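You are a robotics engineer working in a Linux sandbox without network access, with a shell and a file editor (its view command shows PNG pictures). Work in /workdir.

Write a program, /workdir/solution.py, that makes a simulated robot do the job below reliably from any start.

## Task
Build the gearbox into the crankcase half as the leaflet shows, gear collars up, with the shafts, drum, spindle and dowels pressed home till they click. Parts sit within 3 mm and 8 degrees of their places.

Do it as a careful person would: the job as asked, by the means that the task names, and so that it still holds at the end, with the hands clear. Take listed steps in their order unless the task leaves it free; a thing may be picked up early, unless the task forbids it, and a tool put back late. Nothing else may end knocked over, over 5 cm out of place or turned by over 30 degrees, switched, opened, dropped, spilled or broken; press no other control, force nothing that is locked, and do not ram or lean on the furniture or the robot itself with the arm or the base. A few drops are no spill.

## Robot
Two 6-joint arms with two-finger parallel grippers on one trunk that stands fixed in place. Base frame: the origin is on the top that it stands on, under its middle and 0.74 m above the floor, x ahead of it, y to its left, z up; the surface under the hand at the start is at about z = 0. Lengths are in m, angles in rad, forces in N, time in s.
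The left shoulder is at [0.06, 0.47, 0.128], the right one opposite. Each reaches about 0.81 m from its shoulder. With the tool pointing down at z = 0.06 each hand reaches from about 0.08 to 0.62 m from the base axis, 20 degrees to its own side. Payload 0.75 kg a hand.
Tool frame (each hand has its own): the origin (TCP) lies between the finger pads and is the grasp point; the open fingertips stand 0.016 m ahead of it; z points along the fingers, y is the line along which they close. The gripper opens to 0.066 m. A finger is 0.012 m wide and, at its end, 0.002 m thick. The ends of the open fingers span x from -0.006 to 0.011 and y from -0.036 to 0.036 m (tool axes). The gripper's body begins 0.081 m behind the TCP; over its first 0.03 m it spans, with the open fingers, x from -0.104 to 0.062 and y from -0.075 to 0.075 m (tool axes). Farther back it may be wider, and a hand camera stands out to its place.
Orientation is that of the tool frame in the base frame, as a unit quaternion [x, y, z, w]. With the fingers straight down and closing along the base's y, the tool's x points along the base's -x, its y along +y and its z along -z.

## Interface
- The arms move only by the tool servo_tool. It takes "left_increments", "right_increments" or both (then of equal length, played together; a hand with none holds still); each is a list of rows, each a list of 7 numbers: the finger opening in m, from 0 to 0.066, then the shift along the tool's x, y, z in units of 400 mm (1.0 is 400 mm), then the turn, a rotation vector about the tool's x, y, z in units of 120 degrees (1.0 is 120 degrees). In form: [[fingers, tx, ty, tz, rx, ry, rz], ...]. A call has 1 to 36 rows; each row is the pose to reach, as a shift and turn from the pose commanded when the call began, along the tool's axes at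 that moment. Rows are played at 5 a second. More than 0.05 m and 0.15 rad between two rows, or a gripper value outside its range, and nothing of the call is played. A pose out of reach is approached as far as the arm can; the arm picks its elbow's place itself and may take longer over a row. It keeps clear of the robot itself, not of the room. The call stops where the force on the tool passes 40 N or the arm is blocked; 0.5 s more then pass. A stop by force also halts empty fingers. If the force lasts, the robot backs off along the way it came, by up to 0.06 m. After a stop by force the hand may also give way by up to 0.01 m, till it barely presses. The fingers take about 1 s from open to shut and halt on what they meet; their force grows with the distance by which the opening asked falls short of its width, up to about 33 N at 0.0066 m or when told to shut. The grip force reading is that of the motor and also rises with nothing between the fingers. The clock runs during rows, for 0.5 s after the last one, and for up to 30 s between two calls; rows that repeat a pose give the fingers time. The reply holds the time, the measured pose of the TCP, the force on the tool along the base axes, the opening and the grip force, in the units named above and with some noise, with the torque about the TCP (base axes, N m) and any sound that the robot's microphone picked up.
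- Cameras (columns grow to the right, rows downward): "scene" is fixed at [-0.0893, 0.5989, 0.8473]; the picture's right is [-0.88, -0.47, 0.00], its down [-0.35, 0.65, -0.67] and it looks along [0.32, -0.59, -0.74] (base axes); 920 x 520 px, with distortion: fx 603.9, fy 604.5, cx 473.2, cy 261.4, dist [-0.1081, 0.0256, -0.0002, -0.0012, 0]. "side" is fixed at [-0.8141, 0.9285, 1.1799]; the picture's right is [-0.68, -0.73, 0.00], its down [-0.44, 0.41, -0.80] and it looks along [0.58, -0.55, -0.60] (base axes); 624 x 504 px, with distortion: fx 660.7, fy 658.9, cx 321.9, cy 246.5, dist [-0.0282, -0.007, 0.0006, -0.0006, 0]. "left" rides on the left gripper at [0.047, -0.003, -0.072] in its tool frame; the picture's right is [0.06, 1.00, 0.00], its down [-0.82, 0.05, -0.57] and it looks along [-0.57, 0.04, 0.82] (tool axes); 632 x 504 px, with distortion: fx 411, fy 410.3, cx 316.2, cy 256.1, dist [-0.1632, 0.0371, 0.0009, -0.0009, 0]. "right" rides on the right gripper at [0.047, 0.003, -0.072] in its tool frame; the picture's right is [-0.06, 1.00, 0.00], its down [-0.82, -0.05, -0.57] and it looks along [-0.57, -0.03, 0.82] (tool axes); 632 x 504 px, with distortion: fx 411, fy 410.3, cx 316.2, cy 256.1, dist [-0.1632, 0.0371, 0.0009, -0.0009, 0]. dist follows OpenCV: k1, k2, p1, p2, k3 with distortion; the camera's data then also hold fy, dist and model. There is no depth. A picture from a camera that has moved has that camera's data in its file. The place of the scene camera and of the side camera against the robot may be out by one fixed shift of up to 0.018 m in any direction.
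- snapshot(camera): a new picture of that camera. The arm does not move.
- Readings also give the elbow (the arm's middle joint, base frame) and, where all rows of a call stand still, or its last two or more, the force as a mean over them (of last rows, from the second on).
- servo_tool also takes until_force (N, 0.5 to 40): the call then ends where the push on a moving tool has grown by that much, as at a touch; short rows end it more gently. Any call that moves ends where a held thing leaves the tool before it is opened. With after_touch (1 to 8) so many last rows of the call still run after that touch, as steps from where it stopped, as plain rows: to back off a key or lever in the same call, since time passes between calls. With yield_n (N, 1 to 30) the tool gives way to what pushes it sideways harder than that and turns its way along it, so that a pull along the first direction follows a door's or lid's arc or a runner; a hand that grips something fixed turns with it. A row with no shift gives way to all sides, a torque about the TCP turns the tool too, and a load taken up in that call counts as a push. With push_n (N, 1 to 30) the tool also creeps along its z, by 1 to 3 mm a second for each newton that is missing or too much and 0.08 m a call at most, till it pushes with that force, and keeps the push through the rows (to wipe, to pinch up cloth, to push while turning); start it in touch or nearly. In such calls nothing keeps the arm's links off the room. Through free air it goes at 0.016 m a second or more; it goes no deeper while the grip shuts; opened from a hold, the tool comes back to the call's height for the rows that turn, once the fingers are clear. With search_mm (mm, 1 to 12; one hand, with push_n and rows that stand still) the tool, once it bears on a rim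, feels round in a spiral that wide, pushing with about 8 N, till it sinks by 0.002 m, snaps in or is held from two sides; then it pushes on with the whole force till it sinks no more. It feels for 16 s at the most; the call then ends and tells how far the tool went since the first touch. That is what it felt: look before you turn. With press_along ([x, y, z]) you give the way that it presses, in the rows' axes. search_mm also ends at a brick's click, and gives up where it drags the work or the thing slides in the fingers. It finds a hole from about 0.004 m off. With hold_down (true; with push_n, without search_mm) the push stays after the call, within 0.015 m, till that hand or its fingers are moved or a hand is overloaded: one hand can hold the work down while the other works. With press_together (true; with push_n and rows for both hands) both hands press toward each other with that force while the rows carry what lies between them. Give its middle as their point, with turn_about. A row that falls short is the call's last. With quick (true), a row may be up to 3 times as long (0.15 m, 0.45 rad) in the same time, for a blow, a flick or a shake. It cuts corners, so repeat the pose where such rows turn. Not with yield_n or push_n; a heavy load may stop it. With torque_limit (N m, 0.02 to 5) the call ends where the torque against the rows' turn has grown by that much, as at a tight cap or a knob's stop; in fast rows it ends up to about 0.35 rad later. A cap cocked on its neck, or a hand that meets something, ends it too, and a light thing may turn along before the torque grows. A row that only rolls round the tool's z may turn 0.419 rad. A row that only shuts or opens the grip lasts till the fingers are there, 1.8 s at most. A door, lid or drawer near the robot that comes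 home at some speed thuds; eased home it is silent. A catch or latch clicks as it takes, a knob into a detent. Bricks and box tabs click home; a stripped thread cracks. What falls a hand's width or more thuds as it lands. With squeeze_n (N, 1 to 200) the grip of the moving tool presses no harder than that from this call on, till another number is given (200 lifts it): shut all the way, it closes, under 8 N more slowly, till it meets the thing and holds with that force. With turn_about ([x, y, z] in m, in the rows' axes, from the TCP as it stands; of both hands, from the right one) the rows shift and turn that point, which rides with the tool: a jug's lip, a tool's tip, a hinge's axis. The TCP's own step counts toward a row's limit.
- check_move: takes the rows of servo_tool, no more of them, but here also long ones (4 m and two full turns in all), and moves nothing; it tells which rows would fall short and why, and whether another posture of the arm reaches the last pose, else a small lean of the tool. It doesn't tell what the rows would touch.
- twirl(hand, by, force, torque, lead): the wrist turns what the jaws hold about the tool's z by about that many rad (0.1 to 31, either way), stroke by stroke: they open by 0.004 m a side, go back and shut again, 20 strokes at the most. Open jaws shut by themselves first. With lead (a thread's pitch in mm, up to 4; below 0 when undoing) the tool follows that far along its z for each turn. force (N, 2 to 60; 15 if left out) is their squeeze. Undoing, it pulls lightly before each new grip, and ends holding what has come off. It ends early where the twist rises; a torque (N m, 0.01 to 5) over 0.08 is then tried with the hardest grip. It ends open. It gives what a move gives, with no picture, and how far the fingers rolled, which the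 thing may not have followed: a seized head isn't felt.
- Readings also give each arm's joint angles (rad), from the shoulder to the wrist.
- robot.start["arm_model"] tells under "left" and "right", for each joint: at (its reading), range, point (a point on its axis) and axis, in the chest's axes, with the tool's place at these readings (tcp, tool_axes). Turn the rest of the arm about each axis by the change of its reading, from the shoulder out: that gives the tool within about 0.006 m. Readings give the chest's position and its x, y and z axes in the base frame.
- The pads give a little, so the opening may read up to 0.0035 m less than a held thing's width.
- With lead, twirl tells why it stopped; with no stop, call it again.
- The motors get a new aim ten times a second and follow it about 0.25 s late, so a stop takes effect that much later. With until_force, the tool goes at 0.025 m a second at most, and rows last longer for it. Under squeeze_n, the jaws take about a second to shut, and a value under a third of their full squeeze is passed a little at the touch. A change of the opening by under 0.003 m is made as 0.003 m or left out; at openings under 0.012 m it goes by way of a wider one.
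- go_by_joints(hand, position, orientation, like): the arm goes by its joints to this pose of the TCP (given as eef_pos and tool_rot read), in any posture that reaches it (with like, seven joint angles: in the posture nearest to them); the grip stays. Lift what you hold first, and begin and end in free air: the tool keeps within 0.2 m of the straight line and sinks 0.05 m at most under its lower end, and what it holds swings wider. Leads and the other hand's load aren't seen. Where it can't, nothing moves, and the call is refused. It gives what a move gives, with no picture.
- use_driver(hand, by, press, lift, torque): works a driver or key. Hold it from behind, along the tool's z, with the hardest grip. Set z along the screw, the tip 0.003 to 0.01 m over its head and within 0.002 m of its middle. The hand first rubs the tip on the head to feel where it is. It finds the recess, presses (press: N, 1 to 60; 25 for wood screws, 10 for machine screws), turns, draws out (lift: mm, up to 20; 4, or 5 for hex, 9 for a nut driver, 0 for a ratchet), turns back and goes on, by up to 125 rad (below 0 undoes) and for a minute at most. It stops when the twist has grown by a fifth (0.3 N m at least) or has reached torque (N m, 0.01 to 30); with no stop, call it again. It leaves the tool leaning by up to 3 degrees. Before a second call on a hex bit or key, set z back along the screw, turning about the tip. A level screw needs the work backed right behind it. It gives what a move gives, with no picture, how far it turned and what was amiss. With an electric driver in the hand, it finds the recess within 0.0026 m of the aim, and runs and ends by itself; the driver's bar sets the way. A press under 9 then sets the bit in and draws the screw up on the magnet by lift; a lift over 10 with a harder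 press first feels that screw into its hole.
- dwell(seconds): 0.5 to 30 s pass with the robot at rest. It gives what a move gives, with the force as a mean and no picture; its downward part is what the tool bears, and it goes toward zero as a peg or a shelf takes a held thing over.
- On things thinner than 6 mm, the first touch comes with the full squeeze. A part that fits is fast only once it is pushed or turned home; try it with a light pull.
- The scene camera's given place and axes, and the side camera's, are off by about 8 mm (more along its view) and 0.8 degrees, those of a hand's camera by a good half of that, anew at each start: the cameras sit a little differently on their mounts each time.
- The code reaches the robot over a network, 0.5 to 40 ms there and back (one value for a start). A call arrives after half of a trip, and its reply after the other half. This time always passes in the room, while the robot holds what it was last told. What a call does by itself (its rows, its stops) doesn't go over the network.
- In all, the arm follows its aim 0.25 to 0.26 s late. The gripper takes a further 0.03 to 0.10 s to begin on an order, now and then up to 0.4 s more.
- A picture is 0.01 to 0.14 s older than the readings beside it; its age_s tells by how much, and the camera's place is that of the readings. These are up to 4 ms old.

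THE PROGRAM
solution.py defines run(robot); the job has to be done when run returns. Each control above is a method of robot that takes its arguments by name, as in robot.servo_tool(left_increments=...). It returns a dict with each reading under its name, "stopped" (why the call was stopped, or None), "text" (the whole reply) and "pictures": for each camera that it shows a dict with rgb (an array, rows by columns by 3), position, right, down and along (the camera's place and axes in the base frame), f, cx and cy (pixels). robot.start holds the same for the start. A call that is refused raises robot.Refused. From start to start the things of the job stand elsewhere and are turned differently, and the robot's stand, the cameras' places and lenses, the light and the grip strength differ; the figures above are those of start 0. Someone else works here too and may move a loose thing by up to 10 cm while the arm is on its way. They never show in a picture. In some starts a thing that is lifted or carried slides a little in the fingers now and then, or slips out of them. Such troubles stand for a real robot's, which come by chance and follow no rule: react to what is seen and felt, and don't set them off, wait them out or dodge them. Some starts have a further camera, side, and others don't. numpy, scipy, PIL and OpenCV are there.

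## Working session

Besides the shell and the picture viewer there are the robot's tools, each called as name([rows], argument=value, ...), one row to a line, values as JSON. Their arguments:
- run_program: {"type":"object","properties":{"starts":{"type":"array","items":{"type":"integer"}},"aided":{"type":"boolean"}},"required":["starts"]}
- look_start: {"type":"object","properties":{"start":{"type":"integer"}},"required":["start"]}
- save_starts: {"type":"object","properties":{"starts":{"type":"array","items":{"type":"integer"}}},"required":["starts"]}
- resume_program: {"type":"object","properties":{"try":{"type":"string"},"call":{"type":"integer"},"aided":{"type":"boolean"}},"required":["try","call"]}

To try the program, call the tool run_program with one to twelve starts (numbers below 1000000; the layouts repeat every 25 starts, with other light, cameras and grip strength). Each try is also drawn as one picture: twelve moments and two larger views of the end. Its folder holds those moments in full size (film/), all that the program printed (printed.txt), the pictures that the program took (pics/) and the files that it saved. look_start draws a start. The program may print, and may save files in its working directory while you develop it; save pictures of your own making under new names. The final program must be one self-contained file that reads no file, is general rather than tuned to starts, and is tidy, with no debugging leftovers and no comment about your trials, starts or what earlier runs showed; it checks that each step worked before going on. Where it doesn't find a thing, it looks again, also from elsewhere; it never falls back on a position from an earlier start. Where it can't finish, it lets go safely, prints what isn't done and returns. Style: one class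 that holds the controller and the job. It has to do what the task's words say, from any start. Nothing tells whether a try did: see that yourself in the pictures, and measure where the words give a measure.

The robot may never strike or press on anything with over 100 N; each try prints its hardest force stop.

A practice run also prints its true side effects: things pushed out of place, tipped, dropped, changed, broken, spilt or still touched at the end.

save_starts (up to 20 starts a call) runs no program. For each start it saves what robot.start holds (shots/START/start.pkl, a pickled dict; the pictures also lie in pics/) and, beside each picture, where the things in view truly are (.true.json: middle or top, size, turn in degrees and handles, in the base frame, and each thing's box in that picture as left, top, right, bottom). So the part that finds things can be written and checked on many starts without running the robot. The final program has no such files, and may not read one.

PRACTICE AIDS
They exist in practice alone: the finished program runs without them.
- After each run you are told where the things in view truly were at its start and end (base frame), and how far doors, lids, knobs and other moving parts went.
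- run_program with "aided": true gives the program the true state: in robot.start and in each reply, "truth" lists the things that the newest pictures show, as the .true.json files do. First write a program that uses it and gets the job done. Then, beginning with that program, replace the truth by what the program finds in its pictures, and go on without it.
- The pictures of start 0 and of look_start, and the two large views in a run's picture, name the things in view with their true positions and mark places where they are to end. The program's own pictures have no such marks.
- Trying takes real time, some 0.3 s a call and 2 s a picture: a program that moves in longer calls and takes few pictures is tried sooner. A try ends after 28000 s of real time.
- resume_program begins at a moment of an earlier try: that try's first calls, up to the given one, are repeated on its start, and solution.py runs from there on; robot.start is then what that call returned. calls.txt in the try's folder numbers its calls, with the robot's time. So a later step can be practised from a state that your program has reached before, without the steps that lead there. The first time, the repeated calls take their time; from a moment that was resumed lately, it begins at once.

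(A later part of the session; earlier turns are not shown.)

run_program(starts=[121,123,124,125,127,129])

```text
start 121: the program ran to its end; ended at 2342 s after 824 calls; force stops 0; side effects: none; picture: runs/052_start121/film.png
truly, at the start (base frame, m): largest countershaft gear middle [0.244, -0.329, 0.008], turned -107.0 degrees; large countershaft gear middle [0.14, -0.162, 0.008], turned 28.0 degrees; small countershaft gear middle [0.351, -0.323, 0.008], turned 15.0 degrees; smallest countershaft gear middle [0.207, -0.043, 0.007], turned -8.0 degrees; small mainshaft gear middle [0.281, -0.049, 0.008], turned -1.0 degrees; medium mainshaft gear middle [0.426, 0.194, 0.008], turned 165.0 degrees; large mainshaft gear middle [0.575, 0.35, 0.007], turned -134.0 degrees; kick pinion middle [0.413, 0.254, 0.005], turned 146.0 degrees; shift fork middle [0.108, 0.1, 0.008], turned -5.0 degrees; shift fork middle [0.182, 0.057, 0.008], turned 101.0 degrees; thrust washer middle [0.495, -0.22, 0.025], turned -102.0 degrees; thrust washer middle [0.483, -0.274, 0.025], turned -102.0 degrees; oil strainer middle [0.437, -0.273, 0.033], turned -102.0 degrees; mainshaft middle [0.485, 0.345, 0.051], turned -90.0 degrees; countershaft middle [0.485, 0.295, 0.051], turned -90.0 degrees; shift drum middle [0.314, 0.284, 0.015], turned -28.0 degrees
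truly, at the end (base frame, m): largest countershaft gear middle [0.375, -0.04, 0.048], turned 143.0 degrees; large countershaft gear middle [0.14, -0.162, 0.008], turned 28.0 degrees; small countershaft gear middle [0.351, -0.323, 0.008], turned 15.0 degrees; smallest countershaft gear middle [0.207, -0.043, 0.007], turned -8.0 degrees; small mainshaft gear middle [0.193, -0.128, 0.013], turned 69.0 degrees; medium mainshaft gear middle [0.426, 0.194, 0.008], turned 165.0 degrees; large mainshaft gear middle [0.575, 0.35, 0.007], turned -134.0 degrees; kick pinion middle [0.413, 0.254, 0.005], turned 146.0 degrees; shift fork middle [0.108, 0.1, 0.008], turned -5.0 degrees; shift fork middle [0.182, 0.057, 0.008], turned 101.0 degrees; thrust washer middle [0.495, -0.22, 0.025], turned -102.0 degrees; thrust washer middle [0.483, -0.274, 0.025], turned -102.0 degrees; oil strainer middle [0.437, -0.273, 0.033], turned -102.0 degrees; mainshaft middle [0.375, 0.0, 0.073], turned 155.0 degrees; countershaft middle [0.375, -0.04, 0.073], turned 152.0 degrees; shift drum middle [0.314, 0.284, 0.015], turned -28.0 degrees
Not built in: small mainshaft gear, large countershaft gear, shift fork, medium mainshaft gear, small countershaft gear, shift fork, large mainshaft gear, smallest countershaft gear, thrust washer, thrust washer, kick spindle, shift drum, kick pinion, oil strainer, case dowel, case dowel

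start 123: the program ran to its end; ended at 3192 s after 1748 calls; force stops 0; side effects: none; picture: runs/052_start123/film.png
truly, at the start (base frame, m): largest countershaft gear middle [0.599, -0.301, 0.008], turned -49.0 degrees; large countershaft gear middle [0.384, -0.286, 0.008], turned -179.0 degrees; small countershaft gear middle [0.226, -0.14, 0.008], turned 119.0 degrees; smallest countershaft gear middle [0.137, -0.132, 0.007], turned 47.0 degrees; small mainshaft gear middle [0.28, 0.188, 0.008], turned 88.0 degrees; medium mainshaft gear middle [0.175, 0.236, 0.008], turned 161.0 degrees; large mainshaft gear middle [0.307, 0.35, 0.007], turned 59.0 degrees; kick pinion middle [0.193, 0.305, 0.005], turned 134.0 degrees; shift fork middle [0.224, -0.056, 0.008], turned 76.0 degrees; shift fork middle [0.561, 0.366, 0.008], turned 2.0 degrees; thrust washer middle [0.502, -0.212, 0.025], turned -84.0 degrees; thrust washer middle [0.507, -0.268, 0.025], turned -84.0 degrees; oil strainer middle [0.462, -0.28, 0.033], turned -84.0 degrees; mainshaft middle [0.467, 0.358, 0.051], turned -111.0 degrees; countershaft middle [0.449, 0.312, 0.051], turned -111.0 degrees; shift drum middle [0.541, 0.18, 0.015], turned -46.0 degrees
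truly, at the end (base frame, m): largest countershaft gear middle [0.375, -0.04, 0.048], turned 11.0 degrees; large countershaft gear middle [0.375, -0.04, 0.064], turned -55.0 degrees; small countershaft gear middle [0.375, -0.04, 0.08], turned 27.0 degrees; smallest countershaft gear middle [0.375, -0.04, 0.095], turned -22.0 degrees; small mainshaft gear middle [0.375, 0.0, 0.064], turned -152.0 degrees; medium mainshaft gear middle [0.375, 0.0, 0.08], turned -69.0 degrees; large mainshaft gear middle [0.375, 0.0, 0.095], turned -118.0 degrees; kick pinion middle [0.351, -0.078, 0.05], turned 46.0 degrees; shift fork middle [0.394, -0.01, 0.09], turned 151.0 degrees; shift fork middle [0.394, -0.03, 0.074], turned -150.0 degrees; thrust washer middle [0.375, 0.0, 0.102], turned -34.0 degrees; thrust washer middle [0.375, -0.04, 0.102], turned 0.0 degrees; oil strainer middle [0.332, 0.022, 0.044], turned -90.0 degrees; mainshaft middle [0.375, 0.0, 0.073], turned 119.0 degrees; countershaft middle [0.375, -0.04, 0.073], turned 153.0 degrees; shift drum middle [0.438, -0.02, 0.068], turned -5.0 degrees
Not built in: case dowel, case dowel

start 124: the program ran to its end; ended at 1846 s after 985 calls; force stops 0; side effects: none; picture: runs/052_start124/film.png
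truly, at the start (base frame, m): largest countershaft gear middle [0.256, -0.227, 0.008], turned 123.0 degrees; large countershaft gear middle [0.086, -0.291, 0.008], turned 156.0 degrees; small countershaft gear middle [0.552, -0.314, 0.008], turned -93.0 degrees; smallest countershaft gear middle [0.365, -0.376, 0.007], turned -20.0 degrees; small mainshaft gear middle [0.25, 0.208, 0.008], turned -116.0 degrees; medium mainshaft gear middle [0.082, 0.302, 0.008], turned -10.0 degrees; large mainshaft gear middle [0.168, 0.049, 0.007], turned 83.0 degrees; kick pinion middle [0.214, 0.305, 0.005], turned -70.0 degrees; shift fork middle [0.459, 0.142, 0.008], turned 79.0 degrees; shift fork middle [0.174, 0.17, 0.008], turned 86.0 degrees; thrust washer middle [0.453, -0.221, 0.025], turned -88.0 degrees; thrust washer middle [0.455, -0.277, 0.025], turned -88.0 degrees; oil strainer middle [0.409, -0.287, 0.033], turned -88.0 degrees; mainshaft middle [0.386, 0.367, 0.051], turned -92.0 degrees; countershaft middle [0.384, 0.317, 0.051], turned -92.0 degrees; shift drum middle [0.072, 0.175, 0.015], turned -153.0 degrees
truly, at the end (base frame, m): largest countershaft gear middle [0.325, -0.04, 0.048], turned -65.0 degrees; large countershaft gear middle [0.325, -0.04, 0.064], turned -3.0 degrees; small countershaft gear middle [0.325, -0.04, 0.08], turned -33.0 degrees; smallest countershaft gear middle [0.325, -0.04, 0.095], turned 172.0 degrees; small mainshaft gear middle [0.325, 0.0, 0.064], turned 34.0 degrees; medium mainshaft gear middle [0.325, 0.0, 0.08], turned 104.0 degrees; large mainshaft gear middle [0.325, 0.0, 0.095], turned 164.0 degrees; kick pinion middle [0.301, -0.078, 0.05], turned 11.0 degrees; shift fork middle [0.344, -0.03, 0.074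], turned -150.0 degrees; shift fork middle [0.344, -0.01, 0.09], turned 151.0 degrees; thrust washer middle [0.325, 0.0, 0.102], turned -20.0 degrees; thrust washer middle [0.325, -0.04, 0.102], turned 1.0 degrees; oil strainer middle [0.282, 0.022, 0.044], turned 89.0 degrees; mainshaft middle [0.325, 0.0, 0.073], turned 78.0 degrees; countershaft middle [0.325, -0.04, 0.073], turned 89.0 degrees; shift drum middle [0.388, -0.02, 0.068], turned 40.0 degrees
The gearbox is built.

start 125: the program ran to its end; ended at 5042 s after 2104 calls; force stops 0; side effects: none; picture: runs/052_start125/film.png
truly, at the start (base frame, m): largest countershaft gear middle [0.065, -0.274, 0.008], turned -161.0 degrees; large countershaft gear middle [0.313, -0.366, 0.008], turned 164.0 degrees; small countershaft gear middle [0.149, -0.137, 0.008], turned 111.0 degrees; smallest countershaft gear middle [0.452, -0.411, 0.007], turned 64.0 degrees; small mainshaft gear middle [0.173, 0.156, 0.008], turned -2.0 degrees; medium mainshaft gear middle [0.284, 0.321, 0.008], turned -166.0 degrees; large mainshaft gear middle [0.105, 0.243, 0.007], turned -82.0 degrees; kick pinion middle [0.291, 0.155, 0.005], turned -154.0 degrees; shift fork middle [0.528, 0.308, 0.008], turned -20.0 degrees; shift fork middle [0.17, -0.042, 0.008], turned -30.0 degrees; thrust washer middle [0.446, -0.265, 0.025], turned -87.0 degrees; thrust washer middle [0.449, -0.321, 0.025], turned -87.0 degrees; oil strainer middle [0.403, -0.331, 0.033], turned -87.0 degrees; mainshaft middle [0.476, 0.184, 0.051], turned -88.0 degrees; countershaft middle [0.478, 0.134, 0.051], turned -88.0 degrees; shift drum middle [0.235, 0.048, 0.021], turned -179.0 degrees
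truly, at the end (base frame, m): largest countershaft gear middle [0.325, -0.09, 0.048], turned 65.0 degrees; large countershaft gear middle [0.325, -0.09, 0.064], turned 45.0 degrees; small countershaft gear middle [0.325, -0.09, 0.08], turned 31.0 degrees; smallest countershaft gear middle [0.325, -0.09, 0.095], turned -148.0 degrees; small mainshaft gear middle [0.325, -0.05, 0.064], turned 82.0 degrees; medium mainshaft gear middle [0.325, -0.05, 0.08], turned -2.0 degrees; large mainshaft gear middle [0.325, -0.05, 0.095], turned 43.0 degrees; kick pinion middle [0.302, -0.127, 0.05], turned -167.0 degrees; shift fork middle [0.344, -0.08, 0.074], turned -149.0 degrees; shift fork middle [0.344, -0.06, 0.09], turned 150.0 degrees; thrust washer middle [0.325, -0.09, 0.102], turned -22.0 degrees; thrust washer middle [0.325, -0.05, 0.102], turned 10.0 degrees; oil strainer middle [0.282, -0.028, 0.044], turned 89.0 degrees; mainshaft middle [0.325, -0.05, 0.073], turned -139.0 degrees; countershaft middle [0.325, -0.09, 0.073], turned -148.0 degrees; shift drum middle [0.388, -0.07, 0.068], turned -26.0 degrees
Not built in: case dowel

start 127: the program ran to its end; ended at 1681 s after 925 calls; force stops 0; side effects: none; picture: runs/052_start127/film.png
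truly, at the start (base frame, m): largest countershaft gear middle [0.177, -0.093, 0.008], turned 113.0 degrees; large countershaft gear middle [0.22, -0.19, 0.008], turned -56.0 degrees; small countershaft gear middle [0.213, -0.34, 0.008], turned -80.0 degrees; smallest countershaft gear middle [0.512, -0.389, 0.007], turned 168.0 degrees; small mainshaft gear middle [0.273, -0.112, 0.008], turned 51.0 degrees; medium mainshaft gear middle [0.276, 0.243, 0.008], turned -151.0 degrees; large mainshaft gear middle [0.229, 0.085, 0.007], turned 102.0 degrees; kick pinion middle [0.587, 0.268, 0.005], turned -76.0 degrees; shift fork middle [0.118, 0.295, 0.008], turned -55.0 degrees; shift fork middle [0.521, 0.005, 0.008], turned -123.0 degrees; thrust washer middle [0.408, -0.262, 0.025], turned -101.0 degrees; thrust washer middle [0.398, -0.317, 0.025], turned -101.0 degrees; oil strainer middle [0.351, -0.317, 0.033], turned -101.0 degrees; mainshaft middle [0.464, 0.343, 0.051], turned -97.0 degrees; countershaft middle [0.458, 0.293, 0.051], turned -97.0 degrees; shift drum middle [0.151, 0.088, 0.015], turned -58.0 degrees
truly, at the end (base frame, m): largest countershaft gear middle [0.375, -0.04, 0.048], turned 31.0 degrees; large countershaft gear middle [0.375, -0.04, 0.064], turned 172.0 degrees; small countershaft gear middle [0.375, -0.04, 0.08], turned 139.0 degrees; smallest countershaft gear middle [0.375, -0.04, 0.095], turned -71.0 degrees; small mainshaft gear middle [0.375, 0.0, 0.064], turned 20.0 degrees; medium mainshaft gear middle [0.375, 0.0, 0.08], turned 47.0 degrees; large mainshaft gear middle [0.375, 0.0, 0.095], turned 149.0 degrees; kick pinion middle [0.351, -0.078, 0.05], turned -89.0 degrees; shift fork middle [0.394, -0.029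, 0.074], turned -152.0 degrees; shift fork middle [0.394, -0.01, 0.09], turned 150.0 degrees; thrust washer middle [0.375, -0.04, 0.102], turned 150.0 degrees; thrust washer middle [0.375, 0.0, 0.102], turned 160.0 degrees; oil strainer middle [0.332, 0.022, 0.044], turned 90.0 degrees; mainshaft middle [0.375, 0.0, 0.073], turned 130.0 degrees; countershaft middle [0.375, -0.04, 0.073], turned 160.0 degrees; shift drum middle [0.438, -0.02, 0.068], turned -64.0 degrees
The gearbox is built.

start 129: the program ran to its end; ended at 2894 s after 1516 calls; force stops 0; side effects: none; picture: runs/052_start129/film.png
truly, at the start (base frame, m): largest countershaft gear middle [0.332, -0.308, 0.008], turned 134.0 degrees; large countershaft gear middle [0.142, -0.192, 0.008], turned 57.0 degrees; small countershaft gear middle [0.223, -0.292, 0.008], turned 37.0 degrees; smallest countershaft gear middle [0.519, -0.453, 0.007], turned -6.0 degrees; small mainshaft gear middle [0.522, 0.003, 0.008], turned -145.0 degrees; medium mainshaft gear middle [0.17, 0.215, 0.008], turned 105.0 degrees; large mainshaft gear middle [0.24, 0.017, 0.007], turned -37.0 degrees; kick pinion middle [0.259, 0.267, 0.005], turned -24.0 degrees; shift fork middle [0.3, 0.142, 0.008], turned -1.0 degrees; shift fork middle [0.592, 0.24, 0.008], turned 145.0 degrees; thrust washer middle [0.523, -0.273, 0.025], turned -100.0 degrees; thrust washer middle [0.513, -0.328, 0.025], turned -100.0 degrees; oil strainer middle [0.466, -0.328, 0.033], turned -100.0 degrees; mainshaft middle [0.513, 0.301, 0.051], turned -108.0 degrees; countershaft middle [0.498, 0.253, 0.051], turned -108.0 degrees; shift drum middle [0.141, -0.021, 0.015], turned 175.0 degrees
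truly, at the end (base frame, m): largest countershaft gear middle [0.375, -0.09, 0.048], turned -29.0 degrees; large countershaft gear middle [0.375, -0.09, 0.064], turned -63.0 degrees; small countershaft gear middle [0.375, -0.09, 0.08], turned -121.0 degrees; smallest countershaft gear middle [0.375, -0.09, 0.095], turned 126.0 degrees; small mainshaft gear middle [0.375, -0.05, 0.064], turned -173.0 degrees; medium mainshaft gear middle [0.375, -0.05, 0.08], turned -96.0 degrees; large mainshaft gear middle [0.375, -0.05, 0.095], turned -14.0 degrees; kick pinion middle [0.351, -0.127, 0.05], turned -94.0 degrees; shift fork middle [0.394, -0.06, 0.09], turned 150.0 degrees; shift fork middle [0.394, -0.079, 0.074], turned -151.0 degrees; thrust washer middle [0.375, -0.05, 0.102], turned -9.0 degrees; thrust washer middle [0.375, -0.09, 0.102], turned -10.0 degrees; oil strainer middle [0.332, -0.028, 0.044], turned -90.0 degrees; mainshaft middle [0.375, -0.05, 0.073], turned 143.0 degrees; countershaft middle [0.375, -0.09, 0.073], turned 150.0 degrees; shift drum middle [0.438, -0.07, 0.068], turned -38.0 degrees
Not built in: case dowel, case dowel
```

```bash
cd /workdir; python taps.py 052; tail -qn1 runs/052*/printed.txt
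```

```text
052_start121 CS1. MS1. g1. g0!SF L22 g0F L97 g0F L12 g0F FAILED L102 [822 1536s
052_start123 CS1. MS2. g1. g1. g0F g1. FK1. g1. g1. FK1. g1. g1. W1. W1. SP1. DR1 DR1. PI1 PI1. ST13 ST1. DO1ppp DO1 DO4pp DO1 DO1pp DO1 DO1ppp DO1 DO1pppp DO1 DO3 DO1pp DO1 DO2ppp FAILED L0 [1746 2261s
052_start124 CS1. MS1. g1. g1. g1. FK1. g0F g1. g1. FK1. g1. g1. W1. W1. SP1. DR1 DR1pp DR1. PI1. ST1. DO1p. DO1pp DO1 DO1p. L0 [983 1373s
052_start125 CS1. MS1. g1. g1. g1. FK1. g0!SF g1. g1. FK1. g1. g1. W1. W2. SP1. DR1 DR1. PI1. ST1. DO1pp DO1 DO1pp. DO6pp DO0F DO0F L41 DO0F DO0F L30 DO0F L55 DO0F L53 DO0F L43 DO0F L38 DO0F L33 DO0F L41 DO0F L20 DO0F L39 DO0F FAILED L0 [2102 3386s
052_start127 CS1. MS1. g1. g1. g1. FK1 FK1. g1. g1. FK1. g1. g1. W1. W2. SP1. DR2. PI1 PI1. ST1. DO1p. DO3p. L0 [923 1147s
052_start129 CS1. MS2. g1. g1. g1. FK1 FK1. g1. g1. FK1. g1. g1. W2. W2. SP2. DR1 DR1. PI1 PI1. ST1. DO1pp DO1 DO3ppp DO1 DO0F DO1 DO1ppp DO1 DO6pp DO0 DO1 DO1pp DO3!S DO0 FAILED L0 [1514 2114s
Not built in: small mainshaft gear, large countershaft gear, shift fork, medium mainshaft gear, small countershaft gear, shift fork, large mainshaft gear, smallest countershaft gear, thrust washer, thrust washer, kick spindle, shift drum, kick pinion, oil strainer, case dowel, case dowel
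Not built in: case dowel, case dowel
The gearbox is built.
Not built in: case dowel
The gearbox is built.
Not built in: case dowel, case dowel
```

```bash
cd /workdir; ls runs | tail -12; wc -l gearbox.py; cat lg.sh sh.sh; cat taps.py; cat tmp/t21.py
```

```text
046_start4
047_start122
048_start118
049_start139
050_start118
051_start139
052_start121
052_start123
052_start124
052_start125
052_start127
052_start129
1819 gearbox.py
#!/bin/bash
# lg.sh RUN START [from] [lines]
awk -v f=${3:-0} '{n=substr($1,2)+0} n>=f' /workdir/runs/$1_start$2/log.txt | grep -v "close_in\|checkpoint\|fingers [1-9]\|stops so far: [0-9]*, the hardest at [0-9]* N$" | cut -c1-${W:-135} | head -${4:-80}
#!/bin/bash
# sh.sh RUN START [from] [lines]: short log
W=${W:-150} /workdir/lg.sh $1 $2 ${3:-0} 100000 | grep -v "lean \|drift\|TAP\|lower \|snap$" | sed 's/the commanded pose is now.*//; s/^\[\([0-9]*\) [0-9]*s\] */\1 /' | head -${4:-80}
"""Dev: taps per insertion. usage: taps.py RUNPREFIX...   (p=fingertip presses, F forget, S slipped, ! force stop)"""
import sys,glob,re
short={'mainshaft':'MS','countershaft':'CS','kick spindle':'SP','shift drum':'DR','kick pinion':'PI','oil strainer':'ST','case dowel':'DO','shift fork':'FK','thrust washer':'W'}
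for r in sys.argv[1:]:
    for f in sorted(glob.glob(f'/workdir/runs/{r}*/log.txt')):
        out=[]; cur=None; looks=0; last=''
        for l in open(f):
            m=re.search(r'\] plan (.*?) \[',l); last=l
            if 'look_down' in l: looks+=1
            if m:
                if looks>2: out.append(['L',looks,'',0])
                looks=0; cur=[short.get(m.group(1),'g'),0,'',0]; out.append(cur)
            elif cur is not None:
                if 'TAP ' in l:
                    if cur[3]: cur[2]+='p'
                    else: cur[1]+=1
                if re.search(r'fingers [1-9]',l) and cur[1]: cur[3]=1
                if 'FORGET' in l: cur[2]+='F'
                if 'SLIPPED' in l: cur[2]+='S'
                if re.search(r'<servo_tool> (?!None)',l): cur[2]+='!'
                if 'STAGE' in l: cur[2]+='.' if 'done' in l else ' FAILED'
                if 'Traceback' in l: cur[2]+=' CRASH'
        print(f.split('/')[-2],' '.join(f'{a}{b}{c}' for a,b,c,_ in out),'L%d'%looks,last.split(']')[0])
import re,glob,sys,numpy as np
for f in sorted(sum((glob.glob(f'runs/{p}*/log.txt') for p in sys.argv[1:]),[])):
    run=f.split('/')[1]; on=False; press=None; snap=False; up=''; feel=[]
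    def flush():
        global press,snap
        if press: print(run[:3],run[9:],'up',up,'feel',feel[-2:],'|',' '.join(press),'SNAP'*snap)
        press=None; snap=False
    seated=False
    for l in open(f):
        if '] plan ' in l or 'STAGE' in l: flush(); on='plan case dowel' in l; seated=False; feel=[]
        if not on: continue
        if ' seat moved' in l: seated=True; up=l.split()[-1]
        if 'TAP from' in l and seated: flush(); press=[]
        if 'snap' in l: snap=True
        m=re.search(r'lean (\d+) \[(.*?)\] F \[(.*?)\]',l)
        if m:
            p=np.array(m.group(2).split(),float); F=np.array(m.group(3).split(),float)
            if press is not None: press.append('%d:%.1f'%(F[2],p[2])+('(%.0f,%.0f)'%(p[0],p[1]) if m.group(1) in('12',) else ''))
            else: feel.append(float(p[2]))
```

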